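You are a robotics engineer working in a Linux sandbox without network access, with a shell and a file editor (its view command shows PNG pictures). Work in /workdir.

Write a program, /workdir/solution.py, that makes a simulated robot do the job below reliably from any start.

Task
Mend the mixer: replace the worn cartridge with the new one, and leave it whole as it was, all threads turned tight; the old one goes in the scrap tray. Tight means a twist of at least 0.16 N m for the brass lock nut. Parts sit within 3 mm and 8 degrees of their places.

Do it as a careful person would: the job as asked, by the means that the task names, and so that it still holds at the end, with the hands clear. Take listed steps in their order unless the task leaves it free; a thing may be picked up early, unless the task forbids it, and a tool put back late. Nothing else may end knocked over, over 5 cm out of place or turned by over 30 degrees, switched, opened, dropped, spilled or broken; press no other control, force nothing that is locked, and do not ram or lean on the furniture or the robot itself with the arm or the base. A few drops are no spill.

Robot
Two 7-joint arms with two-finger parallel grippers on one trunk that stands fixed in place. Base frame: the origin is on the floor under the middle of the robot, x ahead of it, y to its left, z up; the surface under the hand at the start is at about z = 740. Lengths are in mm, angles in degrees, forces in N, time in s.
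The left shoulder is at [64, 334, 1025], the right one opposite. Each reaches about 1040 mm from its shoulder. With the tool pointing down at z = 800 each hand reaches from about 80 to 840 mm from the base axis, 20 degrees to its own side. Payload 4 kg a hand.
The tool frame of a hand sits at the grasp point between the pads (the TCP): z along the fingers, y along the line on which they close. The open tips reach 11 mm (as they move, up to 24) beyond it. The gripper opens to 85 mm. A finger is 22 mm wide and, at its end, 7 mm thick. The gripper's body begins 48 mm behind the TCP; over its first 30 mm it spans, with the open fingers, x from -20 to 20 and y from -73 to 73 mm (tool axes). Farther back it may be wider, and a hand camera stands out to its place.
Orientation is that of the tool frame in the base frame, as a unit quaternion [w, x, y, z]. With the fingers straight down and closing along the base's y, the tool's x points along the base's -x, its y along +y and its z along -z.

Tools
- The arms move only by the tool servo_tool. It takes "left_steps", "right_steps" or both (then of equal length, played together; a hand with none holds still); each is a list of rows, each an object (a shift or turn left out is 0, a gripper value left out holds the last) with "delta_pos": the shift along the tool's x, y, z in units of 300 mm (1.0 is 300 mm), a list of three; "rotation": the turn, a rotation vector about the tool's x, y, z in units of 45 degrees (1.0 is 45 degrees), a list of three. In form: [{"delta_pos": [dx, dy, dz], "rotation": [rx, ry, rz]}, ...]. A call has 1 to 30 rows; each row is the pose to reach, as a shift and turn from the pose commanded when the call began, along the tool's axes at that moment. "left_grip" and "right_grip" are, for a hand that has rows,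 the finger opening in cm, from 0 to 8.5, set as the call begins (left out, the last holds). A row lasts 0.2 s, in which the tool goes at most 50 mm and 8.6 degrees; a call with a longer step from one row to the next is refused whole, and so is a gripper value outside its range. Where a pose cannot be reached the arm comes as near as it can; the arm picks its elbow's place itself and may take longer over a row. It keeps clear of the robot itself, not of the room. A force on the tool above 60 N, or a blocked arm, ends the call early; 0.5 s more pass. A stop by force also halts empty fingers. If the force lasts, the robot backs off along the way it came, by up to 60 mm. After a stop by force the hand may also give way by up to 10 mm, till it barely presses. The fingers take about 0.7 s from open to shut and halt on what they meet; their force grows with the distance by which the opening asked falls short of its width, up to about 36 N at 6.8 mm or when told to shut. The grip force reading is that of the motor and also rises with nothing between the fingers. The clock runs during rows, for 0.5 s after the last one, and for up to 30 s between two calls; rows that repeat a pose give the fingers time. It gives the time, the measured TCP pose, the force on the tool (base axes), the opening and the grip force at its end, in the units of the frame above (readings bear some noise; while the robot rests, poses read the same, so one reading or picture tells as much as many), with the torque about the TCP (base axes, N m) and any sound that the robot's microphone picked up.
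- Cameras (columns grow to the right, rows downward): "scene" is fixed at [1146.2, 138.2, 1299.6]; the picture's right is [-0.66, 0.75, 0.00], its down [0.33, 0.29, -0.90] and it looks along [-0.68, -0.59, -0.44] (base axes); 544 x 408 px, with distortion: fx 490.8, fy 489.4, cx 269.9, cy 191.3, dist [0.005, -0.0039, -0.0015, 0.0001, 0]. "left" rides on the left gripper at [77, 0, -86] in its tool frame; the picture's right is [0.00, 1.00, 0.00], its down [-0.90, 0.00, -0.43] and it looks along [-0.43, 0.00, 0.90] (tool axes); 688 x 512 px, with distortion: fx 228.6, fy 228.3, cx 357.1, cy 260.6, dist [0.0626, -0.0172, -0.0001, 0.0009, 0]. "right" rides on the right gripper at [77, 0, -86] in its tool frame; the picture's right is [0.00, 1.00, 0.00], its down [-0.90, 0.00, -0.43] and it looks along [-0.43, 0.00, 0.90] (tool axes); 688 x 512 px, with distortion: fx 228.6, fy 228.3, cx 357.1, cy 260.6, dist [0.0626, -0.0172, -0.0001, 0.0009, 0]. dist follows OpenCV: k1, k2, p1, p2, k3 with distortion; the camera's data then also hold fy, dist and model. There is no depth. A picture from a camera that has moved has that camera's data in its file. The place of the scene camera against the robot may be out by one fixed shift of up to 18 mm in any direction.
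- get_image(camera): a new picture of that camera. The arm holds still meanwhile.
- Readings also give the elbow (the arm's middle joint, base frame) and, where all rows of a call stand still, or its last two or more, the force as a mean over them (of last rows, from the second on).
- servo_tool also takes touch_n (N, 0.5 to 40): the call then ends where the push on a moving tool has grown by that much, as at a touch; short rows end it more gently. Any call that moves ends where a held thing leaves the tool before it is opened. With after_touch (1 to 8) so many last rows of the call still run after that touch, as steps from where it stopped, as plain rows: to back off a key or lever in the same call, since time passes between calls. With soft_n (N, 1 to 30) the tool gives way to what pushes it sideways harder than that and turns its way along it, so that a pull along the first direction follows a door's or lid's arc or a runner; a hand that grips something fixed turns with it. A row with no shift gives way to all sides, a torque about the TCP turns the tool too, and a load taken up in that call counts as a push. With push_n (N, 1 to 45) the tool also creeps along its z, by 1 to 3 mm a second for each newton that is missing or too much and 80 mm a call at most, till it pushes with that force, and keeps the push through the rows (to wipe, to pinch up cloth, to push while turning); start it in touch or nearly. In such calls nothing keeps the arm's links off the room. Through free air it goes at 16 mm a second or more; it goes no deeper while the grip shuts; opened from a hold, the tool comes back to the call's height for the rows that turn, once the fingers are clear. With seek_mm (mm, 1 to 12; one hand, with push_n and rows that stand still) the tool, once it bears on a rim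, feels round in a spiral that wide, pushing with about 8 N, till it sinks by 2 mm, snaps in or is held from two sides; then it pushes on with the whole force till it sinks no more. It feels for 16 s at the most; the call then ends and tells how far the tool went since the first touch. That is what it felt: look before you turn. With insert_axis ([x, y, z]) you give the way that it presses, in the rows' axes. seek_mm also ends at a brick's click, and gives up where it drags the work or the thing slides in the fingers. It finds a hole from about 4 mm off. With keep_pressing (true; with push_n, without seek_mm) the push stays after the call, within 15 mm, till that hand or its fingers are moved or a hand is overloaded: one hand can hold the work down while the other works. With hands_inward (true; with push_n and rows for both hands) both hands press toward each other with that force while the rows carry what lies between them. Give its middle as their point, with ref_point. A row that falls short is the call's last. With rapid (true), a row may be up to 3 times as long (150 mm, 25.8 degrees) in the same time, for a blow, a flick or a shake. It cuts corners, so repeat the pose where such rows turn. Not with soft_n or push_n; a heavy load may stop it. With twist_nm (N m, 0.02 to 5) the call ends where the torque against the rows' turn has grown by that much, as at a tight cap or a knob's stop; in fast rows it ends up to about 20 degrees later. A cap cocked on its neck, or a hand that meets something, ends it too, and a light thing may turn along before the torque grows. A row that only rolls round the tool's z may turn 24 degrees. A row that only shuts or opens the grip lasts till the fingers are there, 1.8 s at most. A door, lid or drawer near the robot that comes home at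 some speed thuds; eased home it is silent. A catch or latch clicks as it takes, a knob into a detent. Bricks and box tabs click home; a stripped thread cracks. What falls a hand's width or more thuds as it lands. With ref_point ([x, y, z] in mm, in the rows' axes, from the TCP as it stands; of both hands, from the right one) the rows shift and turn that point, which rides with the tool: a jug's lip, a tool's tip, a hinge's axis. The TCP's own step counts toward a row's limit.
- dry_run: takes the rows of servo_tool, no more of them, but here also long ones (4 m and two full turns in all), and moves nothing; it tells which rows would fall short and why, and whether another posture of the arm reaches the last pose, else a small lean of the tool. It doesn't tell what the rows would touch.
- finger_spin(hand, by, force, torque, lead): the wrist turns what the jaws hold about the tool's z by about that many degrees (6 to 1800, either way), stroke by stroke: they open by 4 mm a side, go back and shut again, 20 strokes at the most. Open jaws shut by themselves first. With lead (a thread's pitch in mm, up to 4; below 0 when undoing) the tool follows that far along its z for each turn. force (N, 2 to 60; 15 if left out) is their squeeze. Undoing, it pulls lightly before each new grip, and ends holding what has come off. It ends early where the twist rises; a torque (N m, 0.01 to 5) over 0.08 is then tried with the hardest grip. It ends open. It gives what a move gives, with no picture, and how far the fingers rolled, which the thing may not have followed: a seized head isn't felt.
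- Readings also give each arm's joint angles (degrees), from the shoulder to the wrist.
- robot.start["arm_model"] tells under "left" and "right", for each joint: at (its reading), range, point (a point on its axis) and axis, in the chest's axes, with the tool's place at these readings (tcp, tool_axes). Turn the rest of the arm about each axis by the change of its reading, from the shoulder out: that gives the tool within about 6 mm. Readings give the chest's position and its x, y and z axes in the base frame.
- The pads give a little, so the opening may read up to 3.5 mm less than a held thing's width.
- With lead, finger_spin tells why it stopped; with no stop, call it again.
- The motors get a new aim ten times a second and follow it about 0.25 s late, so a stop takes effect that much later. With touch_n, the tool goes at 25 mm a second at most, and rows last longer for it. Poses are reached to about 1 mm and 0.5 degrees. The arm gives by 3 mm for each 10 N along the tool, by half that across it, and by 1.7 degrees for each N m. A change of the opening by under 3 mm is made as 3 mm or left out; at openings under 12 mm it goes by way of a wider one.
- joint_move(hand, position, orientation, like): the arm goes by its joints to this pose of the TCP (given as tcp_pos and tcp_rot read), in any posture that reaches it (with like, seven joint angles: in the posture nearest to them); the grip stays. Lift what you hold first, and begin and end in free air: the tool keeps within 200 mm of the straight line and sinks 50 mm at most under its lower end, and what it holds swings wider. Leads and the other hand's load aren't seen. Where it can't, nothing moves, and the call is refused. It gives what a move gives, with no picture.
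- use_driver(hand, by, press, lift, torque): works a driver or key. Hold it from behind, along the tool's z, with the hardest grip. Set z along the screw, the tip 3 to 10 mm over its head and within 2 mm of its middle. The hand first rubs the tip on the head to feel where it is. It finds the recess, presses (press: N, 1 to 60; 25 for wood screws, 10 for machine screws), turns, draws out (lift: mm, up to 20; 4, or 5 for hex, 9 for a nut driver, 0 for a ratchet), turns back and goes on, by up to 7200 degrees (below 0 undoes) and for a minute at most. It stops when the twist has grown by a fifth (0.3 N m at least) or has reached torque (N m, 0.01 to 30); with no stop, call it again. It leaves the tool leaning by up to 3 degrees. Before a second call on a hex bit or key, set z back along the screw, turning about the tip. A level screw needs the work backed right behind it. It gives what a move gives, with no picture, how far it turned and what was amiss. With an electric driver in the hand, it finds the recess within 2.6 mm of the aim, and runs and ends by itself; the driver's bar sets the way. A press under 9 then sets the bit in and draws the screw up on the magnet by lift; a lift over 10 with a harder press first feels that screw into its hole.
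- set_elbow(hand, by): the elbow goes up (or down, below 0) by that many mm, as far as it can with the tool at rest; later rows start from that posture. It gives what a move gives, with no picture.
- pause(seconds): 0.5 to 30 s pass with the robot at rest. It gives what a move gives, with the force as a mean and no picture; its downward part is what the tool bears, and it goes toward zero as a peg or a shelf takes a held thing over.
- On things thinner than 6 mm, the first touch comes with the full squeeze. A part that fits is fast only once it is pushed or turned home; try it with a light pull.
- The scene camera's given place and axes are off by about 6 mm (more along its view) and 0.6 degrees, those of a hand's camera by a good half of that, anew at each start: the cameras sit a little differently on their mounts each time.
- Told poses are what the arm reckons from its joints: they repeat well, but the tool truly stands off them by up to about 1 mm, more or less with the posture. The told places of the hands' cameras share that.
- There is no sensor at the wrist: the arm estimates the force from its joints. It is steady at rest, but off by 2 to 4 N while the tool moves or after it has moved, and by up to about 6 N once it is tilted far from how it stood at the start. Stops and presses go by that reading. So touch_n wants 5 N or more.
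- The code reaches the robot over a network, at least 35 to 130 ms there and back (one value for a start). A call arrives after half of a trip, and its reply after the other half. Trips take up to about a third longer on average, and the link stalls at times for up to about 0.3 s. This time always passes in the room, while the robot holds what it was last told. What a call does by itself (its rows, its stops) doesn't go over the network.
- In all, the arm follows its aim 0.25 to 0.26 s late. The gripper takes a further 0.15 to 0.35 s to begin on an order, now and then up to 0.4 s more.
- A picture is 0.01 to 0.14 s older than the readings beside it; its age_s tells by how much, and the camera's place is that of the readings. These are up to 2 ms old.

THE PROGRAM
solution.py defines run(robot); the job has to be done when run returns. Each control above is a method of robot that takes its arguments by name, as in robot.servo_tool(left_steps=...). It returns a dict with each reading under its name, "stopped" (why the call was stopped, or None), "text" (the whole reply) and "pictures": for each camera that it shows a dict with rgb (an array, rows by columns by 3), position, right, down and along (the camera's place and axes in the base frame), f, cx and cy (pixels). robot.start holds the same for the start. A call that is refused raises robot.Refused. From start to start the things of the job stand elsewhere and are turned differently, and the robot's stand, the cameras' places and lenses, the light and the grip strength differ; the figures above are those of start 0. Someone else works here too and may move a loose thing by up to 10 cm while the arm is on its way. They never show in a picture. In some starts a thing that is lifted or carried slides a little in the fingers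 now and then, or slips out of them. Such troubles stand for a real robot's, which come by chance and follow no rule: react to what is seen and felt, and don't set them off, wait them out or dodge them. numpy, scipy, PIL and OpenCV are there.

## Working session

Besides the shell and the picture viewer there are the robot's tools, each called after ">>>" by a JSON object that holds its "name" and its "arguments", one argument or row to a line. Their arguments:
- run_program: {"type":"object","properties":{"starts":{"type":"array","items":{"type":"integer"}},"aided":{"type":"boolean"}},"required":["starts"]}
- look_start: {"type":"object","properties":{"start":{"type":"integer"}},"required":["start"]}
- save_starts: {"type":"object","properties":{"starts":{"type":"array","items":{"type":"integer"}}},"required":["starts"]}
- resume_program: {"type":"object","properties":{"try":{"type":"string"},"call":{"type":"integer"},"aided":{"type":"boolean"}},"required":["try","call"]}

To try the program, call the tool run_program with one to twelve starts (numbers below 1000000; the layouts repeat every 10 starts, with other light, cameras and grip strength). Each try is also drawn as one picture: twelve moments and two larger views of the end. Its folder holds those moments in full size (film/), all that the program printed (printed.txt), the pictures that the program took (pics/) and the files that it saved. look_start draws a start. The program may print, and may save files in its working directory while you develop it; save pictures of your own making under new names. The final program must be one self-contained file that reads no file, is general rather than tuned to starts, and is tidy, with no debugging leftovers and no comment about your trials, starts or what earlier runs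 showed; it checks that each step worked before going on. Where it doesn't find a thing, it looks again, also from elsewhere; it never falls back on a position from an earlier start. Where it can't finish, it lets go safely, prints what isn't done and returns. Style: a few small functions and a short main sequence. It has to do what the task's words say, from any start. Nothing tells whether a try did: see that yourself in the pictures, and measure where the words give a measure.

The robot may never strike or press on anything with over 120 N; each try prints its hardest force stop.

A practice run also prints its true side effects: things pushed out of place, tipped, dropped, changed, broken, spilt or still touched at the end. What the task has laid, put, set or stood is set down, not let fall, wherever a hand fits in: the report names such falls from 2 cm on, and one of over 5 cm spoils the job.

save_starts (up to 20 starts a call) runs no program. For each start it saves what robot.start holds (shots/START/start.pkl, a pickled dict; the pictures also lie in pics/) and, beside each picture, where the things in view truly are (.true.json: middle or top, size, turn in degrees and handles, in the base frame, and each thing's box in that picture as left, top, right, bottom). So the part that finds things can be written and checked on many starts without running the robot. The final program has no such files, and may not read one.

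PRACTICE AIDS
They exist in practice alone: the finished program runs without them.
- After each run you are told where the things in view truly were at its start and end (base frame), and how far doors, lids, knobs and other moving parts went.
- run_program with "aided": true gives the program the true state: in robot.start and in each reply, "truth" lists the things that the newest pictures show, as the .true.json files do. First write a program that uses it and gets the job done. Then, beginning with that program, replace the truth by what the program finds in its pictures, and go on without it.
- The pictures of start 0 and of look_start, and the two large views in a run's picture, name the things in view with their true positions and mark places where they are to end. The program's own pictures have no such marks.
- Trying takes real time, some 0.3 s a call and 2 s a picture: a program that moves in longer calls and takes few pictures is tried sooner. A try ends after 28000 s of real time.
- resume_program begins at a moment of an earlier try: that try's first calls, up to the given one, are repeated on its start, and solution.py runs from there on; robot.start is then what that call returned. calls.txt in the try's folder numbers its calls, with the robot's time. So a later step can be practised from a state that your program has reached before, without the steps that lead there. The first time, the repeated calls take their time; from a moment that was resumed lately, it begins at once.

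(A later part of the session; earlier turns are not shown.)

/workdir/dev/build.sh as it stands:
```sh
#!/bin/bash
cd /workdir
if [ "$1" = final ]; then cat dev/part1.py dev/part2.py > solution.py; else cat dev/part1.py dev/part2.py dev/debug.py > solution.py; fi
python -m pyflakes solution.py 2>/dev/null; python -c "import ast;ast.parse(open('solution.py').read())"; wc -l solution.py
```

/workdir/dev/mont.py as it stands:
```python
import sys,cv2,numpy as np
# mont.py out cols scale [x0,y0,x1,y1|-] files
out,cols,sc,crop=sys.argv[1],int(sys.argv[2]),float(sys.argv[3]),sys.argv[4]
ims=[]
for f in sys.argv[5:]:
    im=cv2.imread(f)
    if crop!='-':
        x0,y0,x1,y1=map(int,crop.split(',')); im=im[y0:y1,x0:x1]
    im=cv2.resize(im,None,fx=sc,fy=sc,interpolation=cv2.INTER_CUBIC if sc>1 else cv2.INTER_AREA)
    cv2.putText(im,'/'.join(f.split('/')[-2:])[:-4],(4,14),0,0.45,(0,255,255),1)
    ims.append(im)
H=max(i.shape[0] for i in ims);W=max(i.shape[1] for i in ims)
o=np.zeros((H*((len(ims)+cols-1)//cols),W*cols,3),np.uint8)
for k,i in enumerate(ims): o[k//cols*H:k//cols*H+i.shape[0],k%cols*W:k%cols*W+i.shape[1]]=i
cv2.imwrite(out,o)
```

>>> {"name": "run_program", "arguments": {
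  "starts": [110,111,112,113,114]
}}

```text
start 110: the program ran to its end; ended at 755 s after 310 calls; force stops 0; side effects: none; picture: runs/040_start110/film.png
truly, at the start (base frame, mm): new cartridge middle [477.0, -357.0, 796.0], turned -7.0 degrees; tap lever middle [699.0, -320.0, 913.0], turned -135.0 degrees; chrome shroud middle [672.0, -347.0, 877.0], turned -135.0 degrees; scrap tray top [465.0, -513.0, 755.0], turned 30.0 degrees; scrap tray middle [465.0, -513.0, 763.0], turned -150.0 degrees
truly, at the end (base frame, mm): new cartridge middle [672.0, -347.0, 872.0], turned -7.0 degrees; tap lever middle [609.0, -231.0, 763.0], turned -135.0 degrees; brass lock nut middle [672.0, -347.0, 875.0], turned 155.0 degrees; chrome shroud middle [758.0, -126.0, 775.0], turned -123.0 degrees; worn cartridge middle [467.0, -513.0, 800.0], turned -140.0 degrees; scrap tray top [465.0, -513.0, 755.0], turned 30.0 degrees; scrap tray middle [465.0, -513.0, 763.0], turned -150.0 degrees
Given up: the shroud was not found on the board within reach.
Not done: put_on shroud.
Not done: put_on lever.

start 111: the program ran to its end; ended at 619 s after 279 calls; force stops 0; side effects: none; picture: runs/040_start111/film.png
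truly, at the start (base frame, mm): new cartridge middle [399.0, 22.0, 796.0], turned -100.0 degrees; tap lever middle [521.0, 218.0, 913.0], turned -90.0 degrees; chrome shroud middle [521.0, 180.0, 877.0], turned -90.0 degrees; scrap tray top [514.0, -68.0, 755.0], turned -134.0 degrees; scrap tray middle [514.0, -68.0, 763.0], turned 46.0 degrees; mixer tap body middle [521.0, 217.0, 809.0], turned -90.0 degrees; blue work board middle [476.0, 210.0, 745.0], turned -90.0 degrees
truly, at the end (base frame, mm): tap lever middle [521.0, 219.0, 913.0], turned -90.0 degrees; chrome shroud middle [521.0, 180.0, 877.0], turned -96.0 degrees; worn cartridge middle [516.0, -67.0, 800.0], turned -91.0 degrees; scrap tray top [514.0, -68.0, 755.0], turned -134.0 degrees
Trying again: the lock nut is not in the fingers.
Trying again: the lock nut is not in the fingers.
The mixer is mended.

start 112: the program ran to its end; ended at 519 s after 232 calls; force stops 0; side effects: none; picture: runs/040_start112/film.png
truly, at the start (base frame, mm): new cartridge middle [397.0, -87.0, 796.0], turned -63.0 degrees; tap lever middle [521.0, 218.0, 913.0], turned -90.0 degrees; chrome shroud middle [521.0, 180.0, 877.0], turned -90.0 degrees; scrap tray top [496.0, -120.0, 755.0], turned 90.0 degrees; mixer tap body middle [521.0, 217.0, 809.0], turned -90.0 degrees; scrap tray middle [496.0, -120.0, 763.0], turned -90.0 degrees; blue work board middle [476.0, 210.0, 745.0], turned -90.0 degrees; mixer leaflet middle [760.0, 119.0, 873.0], turned -85.0 degrees
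truly, at the end (base frame, mm): tap lever middle [521.0, 219.0, 913.0], turned -91.0 degrees; chrome shroud middle [521.0, 180.0, 877.0], turned -90.0 degrees; worn cartridge middle [497.0, -119.0, 800.0], turned -81.0 degrees; scrap tray top [496.0, -120.0, 755.0], turned 90.0 degrees
Trying again: the new cartridge is not in the fingers.
The mixer is mended.

start 113: the program ran to its end; ended at 650 s after 272 calls; force stops 0; side effects: none; picture: runs/040_start113/film.png
truly, at the start (base frame, mm): new cartridge middle [576.0, -145.0, 796.0], turned 130.0 degrees; tap lever middle [571.0, 68.0, 913.0], turned -90.0 degrees; chrome shroud middle [571.0, 30.0, 877.0], turned -90.0 degrees; scrap tray top [546.0, -270.0, 755.0], turned 90.0 degrees; mixer tap body middle [571.0, 67.0, 809.0], turned -90.0 degrees; blue work board middle [526.0, 60.0, 745.0], turned -90.0 degrees
truly, at the end (base frame, mm): new cartridge middle [571.0, 31.0, 872.0], turned 135.0 degrees; tap lever middle [571.0, 70.0, 913.0], turned -90.0 degrees; chrome shroud middle [571.0, 31.0, 877.0], turned -96.0 degrees; worn cartridge middle [546.0, -267.0, 800.0], turned -90.0 degrees; scrap tray top [546.0, -270.0, 755.0], turned 90.0 degrees; scrap tray middle [546.0, -270.0, 763.0], turned -90.0 degrees
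Trying again: the lock nut is not in the fingers.
The mixer is mended.

start 114: the program ran to its end; ended at 520 s after 225 calls; force stops 0; side effects: none; picture: runs/040_start114/film.png
truly, at the start (base frame, mm): new cartridge middle [357.0, -45.0, 796.0], turned -102.0 degrees; tap lever middle [521.0, 218.0, 913.0], turned -90.0 degrees; chrome shroud middle [521.0, 180.0, 877.0], turned -90.0 degrees; scrap tray top [496.0, -120.0, 755.0], turned 90.0 degrees; mixer tap body middle [521.0, 217.0, 809.0], turned -90.0 degrees; blue work board middle [476.0, 210.0, 745.0], turned -90.0 degrees; scrap tray middle [496.0, -120.0, 763.0], turned -90.0 degrees
truly, at the end (base frame, mm): tap lever middle [521.0, 219.0, 913.0], turned -89.0 degrees; chrome shroud middle [522.0, 180.0, 877.0], turned -90.0 degrees; worn cartridge middle [499.0, -119.0, 800.0], turned -91.0 degrees; scrap tray top [496.0, -120.0, 755.0], turned 90.0 degrees; mixer tap body middle [522.0, 217.0, 809.0], turned -90.0 degrees
The mixer is mended.
```

View /workdir/runs/040_start110/film.png

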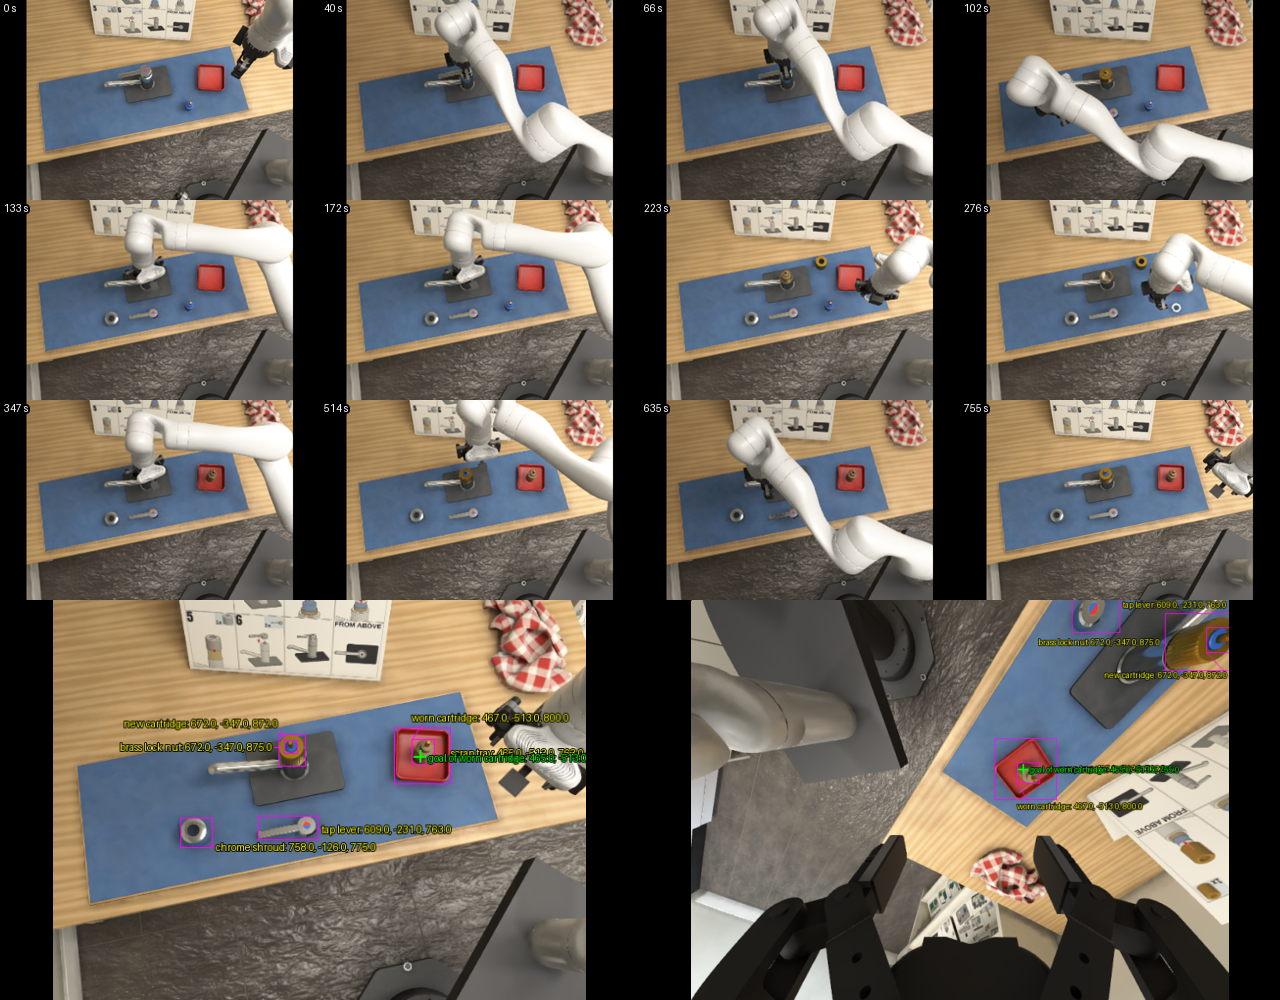

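```bash
cd /workdir; ls runs/040_start110 runs/040_start110/pics | head -150; grep -n "get_image" runs/040_start110/calls.txt | tail -50; cat dev/debug.py; cat dev/res.sh
```

```text
runs/040_start110:
calls.txt
film
film.png
pics
printed.txt
solution.py

runs/040_start110/pics:
000_left.json
000_left.png
000_right.json
000_right.png
000_scene.json
000_scene.png
008_right.json
008_right.png
011_right.json
011_right.png
017_right.json
017_right.png
021_right.json
021_right.png
023_right.json
023_right.png
026_right.json
026_right.png
028_right.json
028_right.png
032_right.json
032_right.png
033_right.json
033_right.png
036_right.json
036_right.png
037_right.json
037_right.png
051_right.json
051_right.png
055_right.json
055_right.png
069_right.json
069_right.png
073_right.json
073_right.png
113_right.json
113_right.png
118_right.json
118_right.png
130_right.json
130_right.png
134_right.json
134_right.png
142_right.json
142_right.png
148_right.json
148_right.png
153_right.json
153_right.png
161_right.json
161_right.png
166_right.json
166_right.png
170_right.json
170_right.png
176_right.json
176_right.png
182_right.json
182_right.png
185_right.json
185_right.png
193_right.json
193_right.png
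220_right.json
220_right.png
224_right.json
224_right.png
227_right.json
227_right.png
230_right.json
230_right.png
233_right.json
233_right.png
235_right.json
235_right.png
239_right.json
239_right.png
243_right.json
243_right.png
247_right.json
247_right.png
249_right.json
249_right.png
253_right.json
253_right.png
255_right.json
255_right.png
259_right.json
259_right.png
265_right.json
265_right.png
269_right.json
269_right.png
272_right.json
272_right.png
276_right.json
276_right.png
278_right.json
278_right.png
280_right.json
280_right.png
282_right.json
282_right.png
285_right.json
285_right.png
290_right.json
290_right.png
292_right.json
292_right.png
295_right.json
295_right.png
299_right.json
299_right.png
301_right.json
301_right.png
305_right.json
305_right.png
307_right.json
307_right.png
309_right.json
309_right.png
312_right.json
312_right.png
314_right.json
314_right.png
317_right.json
317_right.png
322_right.json
322_right.png
325_right.json
325_right.png
327_right.json
327_right.png
331_right.json
331_right.png
336_right.json
336_right.png
339_right.json
339_right.png
343_right.json
131:131 278.3 s get_image
136:136 290.0 s get_image
139:139 295.9 s get_image
145:145 305.6 s get_image
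150:150 316.4 s get_image
153:153 321.4 s get_image
160:160 333.5 s get_image
183:183 451.6 s get_image
186:186 456.6 s get_image
189:189 462.6 s get_image
192:192 472.0 s get_image
195:195 477.7 s get_image
197:197 480.1 s get_image
200:200 486.4 s get_image
204:204 492.9 s get_image
208:208 503.2 s get_image
210:210 507.8 s get_image
213:213 514.8 s get_image
215:215 517.6 s get_image
219:219 529.3 s get_image
224:224 542.5 s get_image
228:228 551.6 s get_image
231:231 560.4 s get_image
234:234 570.3 s get_image
236:236 576.5 s get_image
238:238 581.2 s get_image
240:240 585.8 s get_image
243:243 590.3 s get_image
247:247 600.7 s get_image
249:249 603.9 s get_image
252:252 611.8 s get_image
256:256 620.9 s get_image
258:258 625.5 s get_image
261:261 635.4 s get_image
263:263 637.9 s get_image
265:265 642.8 s get_image
268:268 651.5 s get_image
270:270 656.1 s get_image
273:273 663.6 s get_image
277:277 675.0 s get_image
280:280 682.5 s get_image
282:282 687.1 s get_image
286:286 698.8 s get_image
290:290 707.8 s get_image
293:293 715.3 s get_image
297:297 725.8 s get_image
300:300 730.3 s get_image
304:304 738.7 s get_image
307:307 743.9 s get_image
309:309 748.3 s get_image


# ================================================================ DEV ONLY
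import pickle, time, sys
np.set_printoptions(precision=1, suppress=True, linewidth=170)
TRUTH, COUNT, NOW, LAST, CALLS = {}, [0], [0.], [None], [0]
NAMES = {'lever': 'tap lever', 'shroud': 'chrome shroud', 'lock nut': 'brass lock nut'}

def _note(r):
    for t in r.get('truth') or []:
        if 'centre' in t and 'size' in t:
            old = TRUTH.get(t['name'])
            if old is None or np.abs(np.subtract(old['centre'], t['centre'])).max() > 1.5 or abs(old['tilt'] - t['tilt']) > 1:
                print('        TRUE', t['name'], t['centre'], 'yaw', t['yaw'], 'tilt', t['tilt'], t['foot_top_z'])
            TRUTH[t['name']] = t

def _true(thing):
    t = TRUTH.get(NAMES.get(thing.name, thing.name))
    if t is None: return None
    c = np.array(t['centre'][:2])
    return np.r_[c + 38 * unit(t['yaw']) if thing is LEVER else c, t['foot_top_z'][0], t['yaw'] + 180, t['tilt']]

class Proxy:
    def __init__(s, robot): s.robot, s.start, s.Refused = robot, robot.start, robot.Refused; LAST[0] = robot.start
    def __getattr__(s, name):
        def call(**kw):
            CALLS[0] += 1; r = getattr(s.robot, name)(**kw)
            hand = kw.get('hand') or kw.get('camera') or ('left' if 'left_steps' in kw else 'right')
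            if name != 'get_image': NOW[0] = r['time']; LAST[0] = r
            if name == 'get_image':
                _note(r); r0 = r; COUNT[0] += 1; p = r['pictures'][hand]
                f = sys._getframe(2); tag = f.f_code.co_name + '_' + f.f_back.f_code.co_name
                nm = 'v%03d_%s' % (COUNT[0], tag)
                cv2.imwrite(nm + '.png', p['rgb'][:, :, ::-1])
                h = hand if hand != 'scene' else 'left'; r = LAST[0]
                pickle.dump(dict({k: v for k, v in p.items() if k != 'rgb'}, tcp=np.array(r[h + '_tcp_pos']), q=np.roll(r[h + '_tcp_rot'], -1), hand=hand, opening=r[h + '_opening'], truth=dict(TRUTH)), open(nm + '.pkl', 'wb'))
                print(f'[{r["time"]:.1f}] look {nm}')
                return r0
            g = lambda k: r[hand + '_' + k]
            yaw = heading(Rotation.from_quat(np.roll(g('tcp_rot'), -1)).apply([-1, 0, 0]))
            tilt = -np.degrees(np.arcsin(Rotation.from_quat(np.roll(g('tcp_rot'), -1)).apply([-1, 0, 0])[2])); tilt = f' tilt {tilt:.0f}' if abs(tilt) > 3 else ''
            extra = [l[:140] for l in r['text'].split('\n') if l and not l.startswith(('stopped', 'left_', 'right_', 'chest', 'time', 'pictures', 'left joints', 'right joints'))]
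            opts = {k: v for k, v in kw.items() if 'steps' not in k and k not in ('hand', 'position', 'orientation', 'like')}
            f, st = sys._getframe(1), []
            while f and f.f_code.co_name != 'attempt' and len(st) < 5:
                if f.f_code.co_name not in ('servo', 'move', '_inject'): st.append(f.f_code.co_name)
                f = f.f_back
            print(f"[{r['time']:.1f}] {'<'.join(st[:2])} {hand[0]} {np.array(g('tcp_pos'))} yaw {yaw:.1f}{tilt} F {np.array(g('wrist_force'))} T {g('torque')[2]:.2f} open {g('opening')} J {np.round(g('joint angles')).astype(int)} {opts or ''} {'STOP ' + r['stopped'].replace('stopped in ', '').replace('the force on the tool changed by as much as was asked; the commanded', 'TOUCH|').split('|')[0][:260] if r['stopped'] else ''} {extra or ''}")
            return r
        return call

def _log(cls, name, fmt):
    old = getattr(cls, name)
    def new(self, *a, **k):
        t = time.process_time(); r = old(self, *a, **k)
        print('      .', name, fmt(self, r, *a, **k), '(%.1fs)' % (time.process_time() - t) if time.process_time() - t > 1 else ''); return r
    setattr(cls, name, new)

def _err(thing, pose):
    t = _true(thing)
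    return '' if t is None else f'ERR {pose[:3] - t[:3]} tilt {t[4]}' + (f' yaw {wrap(pose[3] - t[3]):.1f}' if thing is LEVER else '')
def _fit(v, r, edges, pose, spread):
    th = [t for t in (*PARTS, TRAY, PLATE, *FALLEN) if t.edges is edges]
    return f"{th[0].name + _kind(th[0]) if th else 'dot'} {r} from {np.array(pose)} c {v.contrast(edges, r[None], 1)[0]:.2f} " + min([_err(t, r) for t in th] or [''], key=len)
_kind = lambda t: '' if not t.fallen else '-lying' if t.marks else '-upturned'
_log(Bench, 'tipping_spot', lambda b, r: f'{r} r {apart(r, b.arm.shoulder):.0f} tw {b.arm.twist(r[3], r):.0f} room {room(LEANING_HAND, r, b.obstacles(b.arm.held)):.0f}')
_log(Bench, 'spot', lambda b, r, v, t, *a: f'{t.name}{_kind(b.forms[t.name]) if r else ""} {b.places.get(t.name)} {r:.2f} ' + (_err(t, b.places[t.name]) if r else ''))
_log(View, 'search', lambda v, r, thing, c, rad, *a: f'{thing.name}{_kind(thing)} r{rad} {r[0]} {r[1]:.2f} {_err(thing, r[0]) if r[1] else 0}')
_log(View, 'fit', _fit)
_log(View, 'blue_patch', lambda v, r, *a: r)
_log(Bench, 'calibrate', lambda b, r: f'mount {np.round(b.arm.mount * 10)}/10 tap {b.tap} floor {b.floor:.1f}')
_log(Bench, 'true_up', lambda b, r, p: f'tap {b.tap} offset {b.offset}')
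_log(Bench, 'on_tap', lambda b, r, v, part: f'{part.name} {r} {v.match(part.rings[:1], (b.tap + [0, 0, part.seat, 0])[None])[0]:.2f}')
_log(Bench, 'free_spot', lambda b, r, part, *a: f'{part.name} {r}')
_log(Arm, 'feel', lambda a, r, z: f'{r:.1f}')
_attempt, _run, STEP = attempt, run, [0]
RESUME = RESUME_FIX = None
def attempt(bench, step, part):
    STEP[0] += 1
    if RESUME:
        k = int(RESUME[-6:-4])
        if STEP[0] < k: return
        if STEP[0] == k:
            b, arms, which, truth = pickle.load(open('/workdir/runs/' + RESUME, 'rb'))
            vars(bench).update(b); bench.arm, bench.main = [bench.arms[i] for i in which]; TRUTH.update(truth)
            for a, m in zip(bench.arms, arms): a.mount = m
            bench.forms = {t.name: t for t in (*PARTS, TRAY)}; vars(bench).pop('variations', 0)
            if RESUME_FIX: RESUME_FIX(bench)
    pickle.dump(({k: v for k, v in vars(bench).items() if k not in ('robot', 'arms', 'arm', 'main', "forms")}, [a.mount for a in bench.arms],
                 [bench.arms.index(a) for a in (bench.arm, bench.main)], TRUTH), open('state%02d.pkl' % STEP[0], 'wb'))
    print(f'=== [{NOW[0]:.0f}] step {STEP[0]} after call {CALLS[0]}:', step.__name__, part.name); return _attempt(bench, step, part)
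def run(robot):
    if 'arm_model' not in robot.start: robot.start['arm_model'] = pickle.load(open('/workdir/shots/0/start.pkl', 'rb'))['arm_model']
    _note(robot.start); _run(Proxy(robot)); print(' ' * 2600)
#!/bin/bash
# res.sh RUN STATE [LAST_STEP]
cd /workdir; dev/build.sh
cat >> solution.py <<F
RESUME = '$1/state$2.pkl'
_attempt2 = attempt
def attempt(bench, step, part):
    if STEP[0] >= ${3:-$((10#$2))}: return
    return _attempt2(bench, step, part)
F
```

```bash
cd /workdir; sed -n 40,70p runs/040_start110/calls.txt | cut -c1-200; sed -n 178,200p runs/040_start110/calls.txt | cut -c1-200; cd runs/040_start110/pics; python /workdir/dev/mont.py /tmp/m.png 3 0.75 - 055_right.png 069_right.png 073_right.png 220_right.png 224_right.png 227_right.png 230_right.png 233_right.png 235_right.png; cat 073_right.json
```

```text
40 84.5 s get_image
41 87.3 s servo_tool
42 89.0 s servo_tool
43 89.1 s get_image
44 91.8 s servo_tool
45 95.2 s servo_tool
46 96.8 s servo_tool
47 99.4 s servo_tool
48 101.8 s servo_tool
49 103.6 s servo_tool
50 106.3 s servo_tool
51 107.5 s servo_tool
52 108.8 s servo_tool
53 110.3 s servo_tool
54 110.4 s get_image
55 113.5 s servo_tool
56 115.7 s servo_tool
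57 115.8 s get_image
58 118.2 s servo_tool
59 121.8 s servo_tool
60 123.5 s servo_tool
61 124.7 s servo_tool
62 125.5 s servo_tool
63 127.3 s servo_tool
64 132.9 s servo_tool
65 134.1 s servo_tool
66 139.1 s servo_tool
67 140.8 s servo_tool
68 145.8 s servo_tool
69 147.0 s servo_tool
70 151.9 s servo_tool
178 393.4 s servo_tool
179 432.7 s finger_spin
180 445.9 s finger_spin
181 447.5 s servo_tool
182 451.5 s servo_tool
183 451.6 s get_image
184 454.9 s servo_tool
185 456.5 s servo_tool
186 456.6 s get_image
187 459.7 s servo_tool
188 462.5 s servo_tool
189 462.6 s get_image
190 470.3 s servo_tool
191 471.9 s servo_tool
192 472.0 s get_image
193 474.8 s servo_tool
194 477.6 s servo_tool
195 477.7 s get_image
196 480.0 s servo_tool
197 480.1 s get_image
198 484.8 s servo_tool
199 486.4 s servo_tool
200 486.4 s get_image
{"position": [617.7, -402.4, 1063.2], "right": [-0.7102, 0.7039, -0.0025], "down": [0.6354, 0.6426, 0.4281], "along": [0.303, 0.3024, -0.9037], "f": 228.6, "cx": 357.1, "cy": 260.6, "fy": 228.3, "dist": [0.0626, -0.0172, -0.0001, 0.0009, 0], "model": "radial", "age_s": 0.031}
```

View /tmp/m.png

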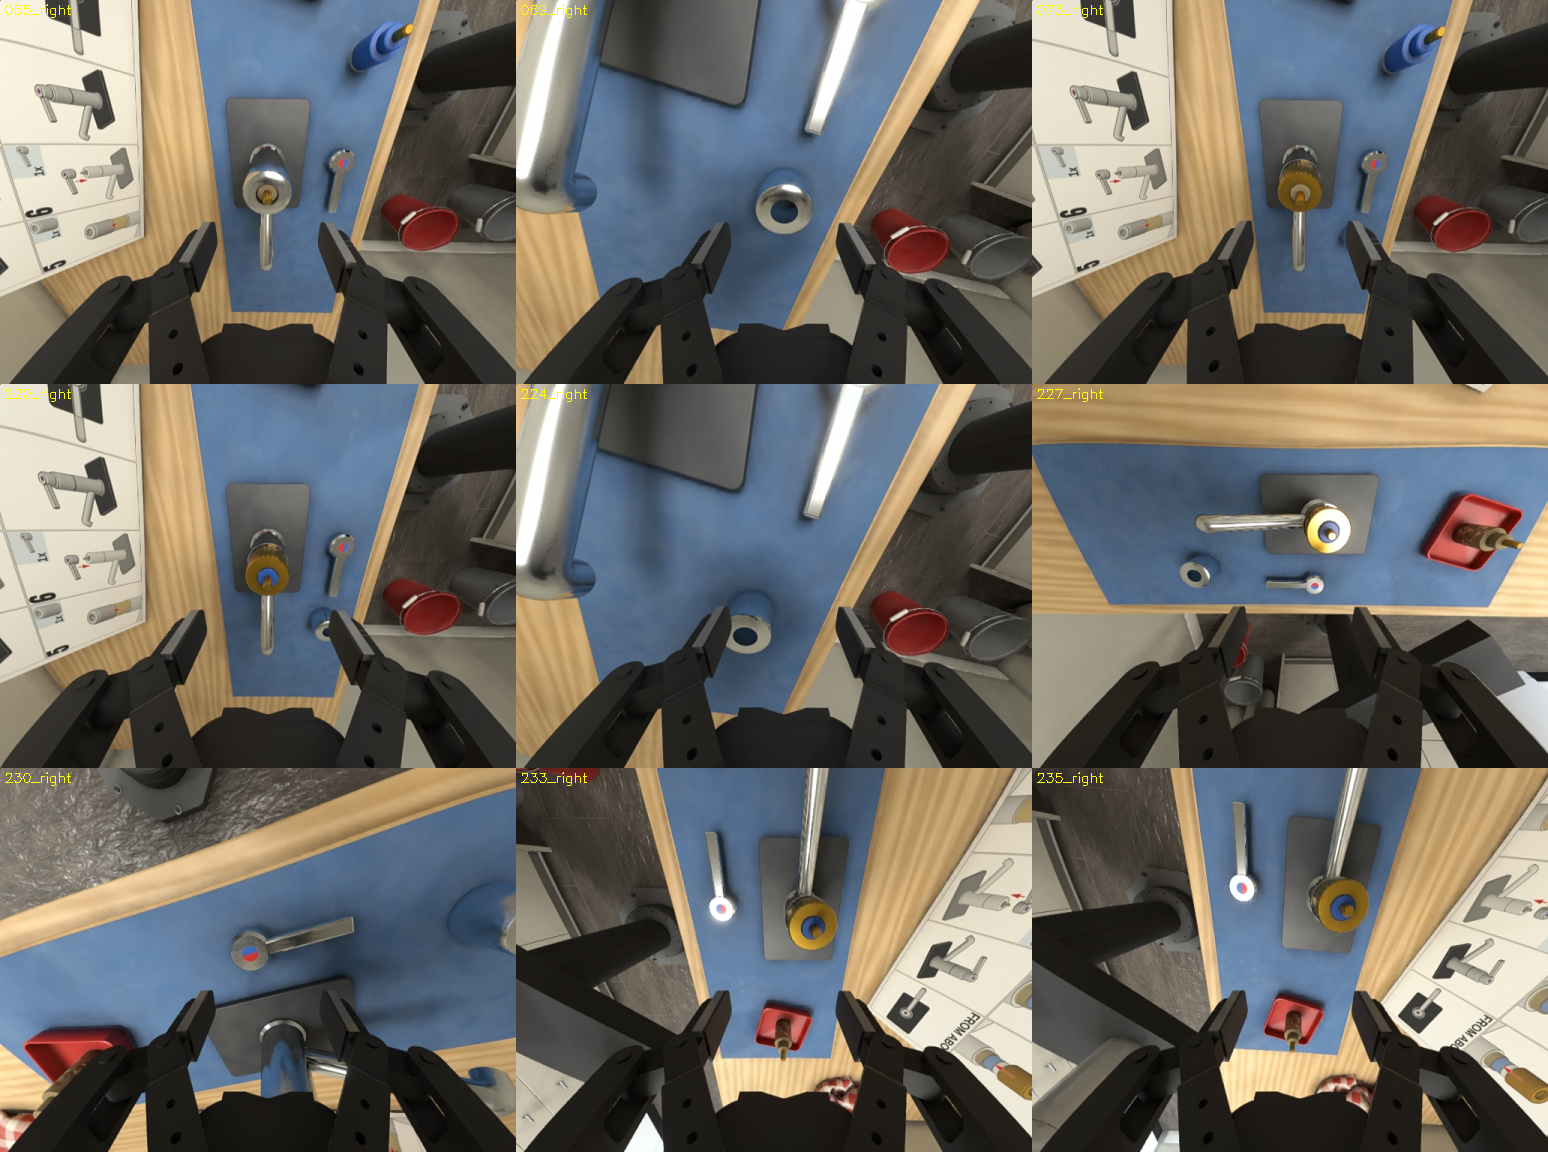

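```bash
cd /workdir; python dev/mont.py /tmp/m.png 1 1.0 - runs/040_start111/film.png runs/040_start112/film.png >/dev/null; python - <<'E'
import cv2
ims=[cv2.imread(f'/workdir/runs/040_start{s}/film.png')[:600] for s in (111,112,113)]
import numpy as np
cv2.imwrite('/tmp/m.png',np.vstack(ims))
E
ls runs/040_start111/film; ls runs | tail -40 | tr '\n' ' '
```

```text
00_0s.png
01_28s.png
02_59s.png
03_84s.png
04_107s.png
05_137s.png
06_187s.png
07_234s.png
08_292s.png
09_366s.png
10_478s.png
11_619s.png
026_start52 026_start53 027_start51 028_start61 028_start63 028_start66 028_start69 029_start61 029_start63 029_start66 029_start69 030_start100 030_start101 030_start102 031_start60 031_start61 031_start63 031_start64 031_start66 031_start67 032_start60 033_start61 034_start66 035_start66 036_start63 037_start60 037_start62 037_start65 037_start67 037_start68 037_start69 037_start71 037_start74 038_start74 039_start69 040_start110 040_start111 040_start112 040_start113 040_start114 
```

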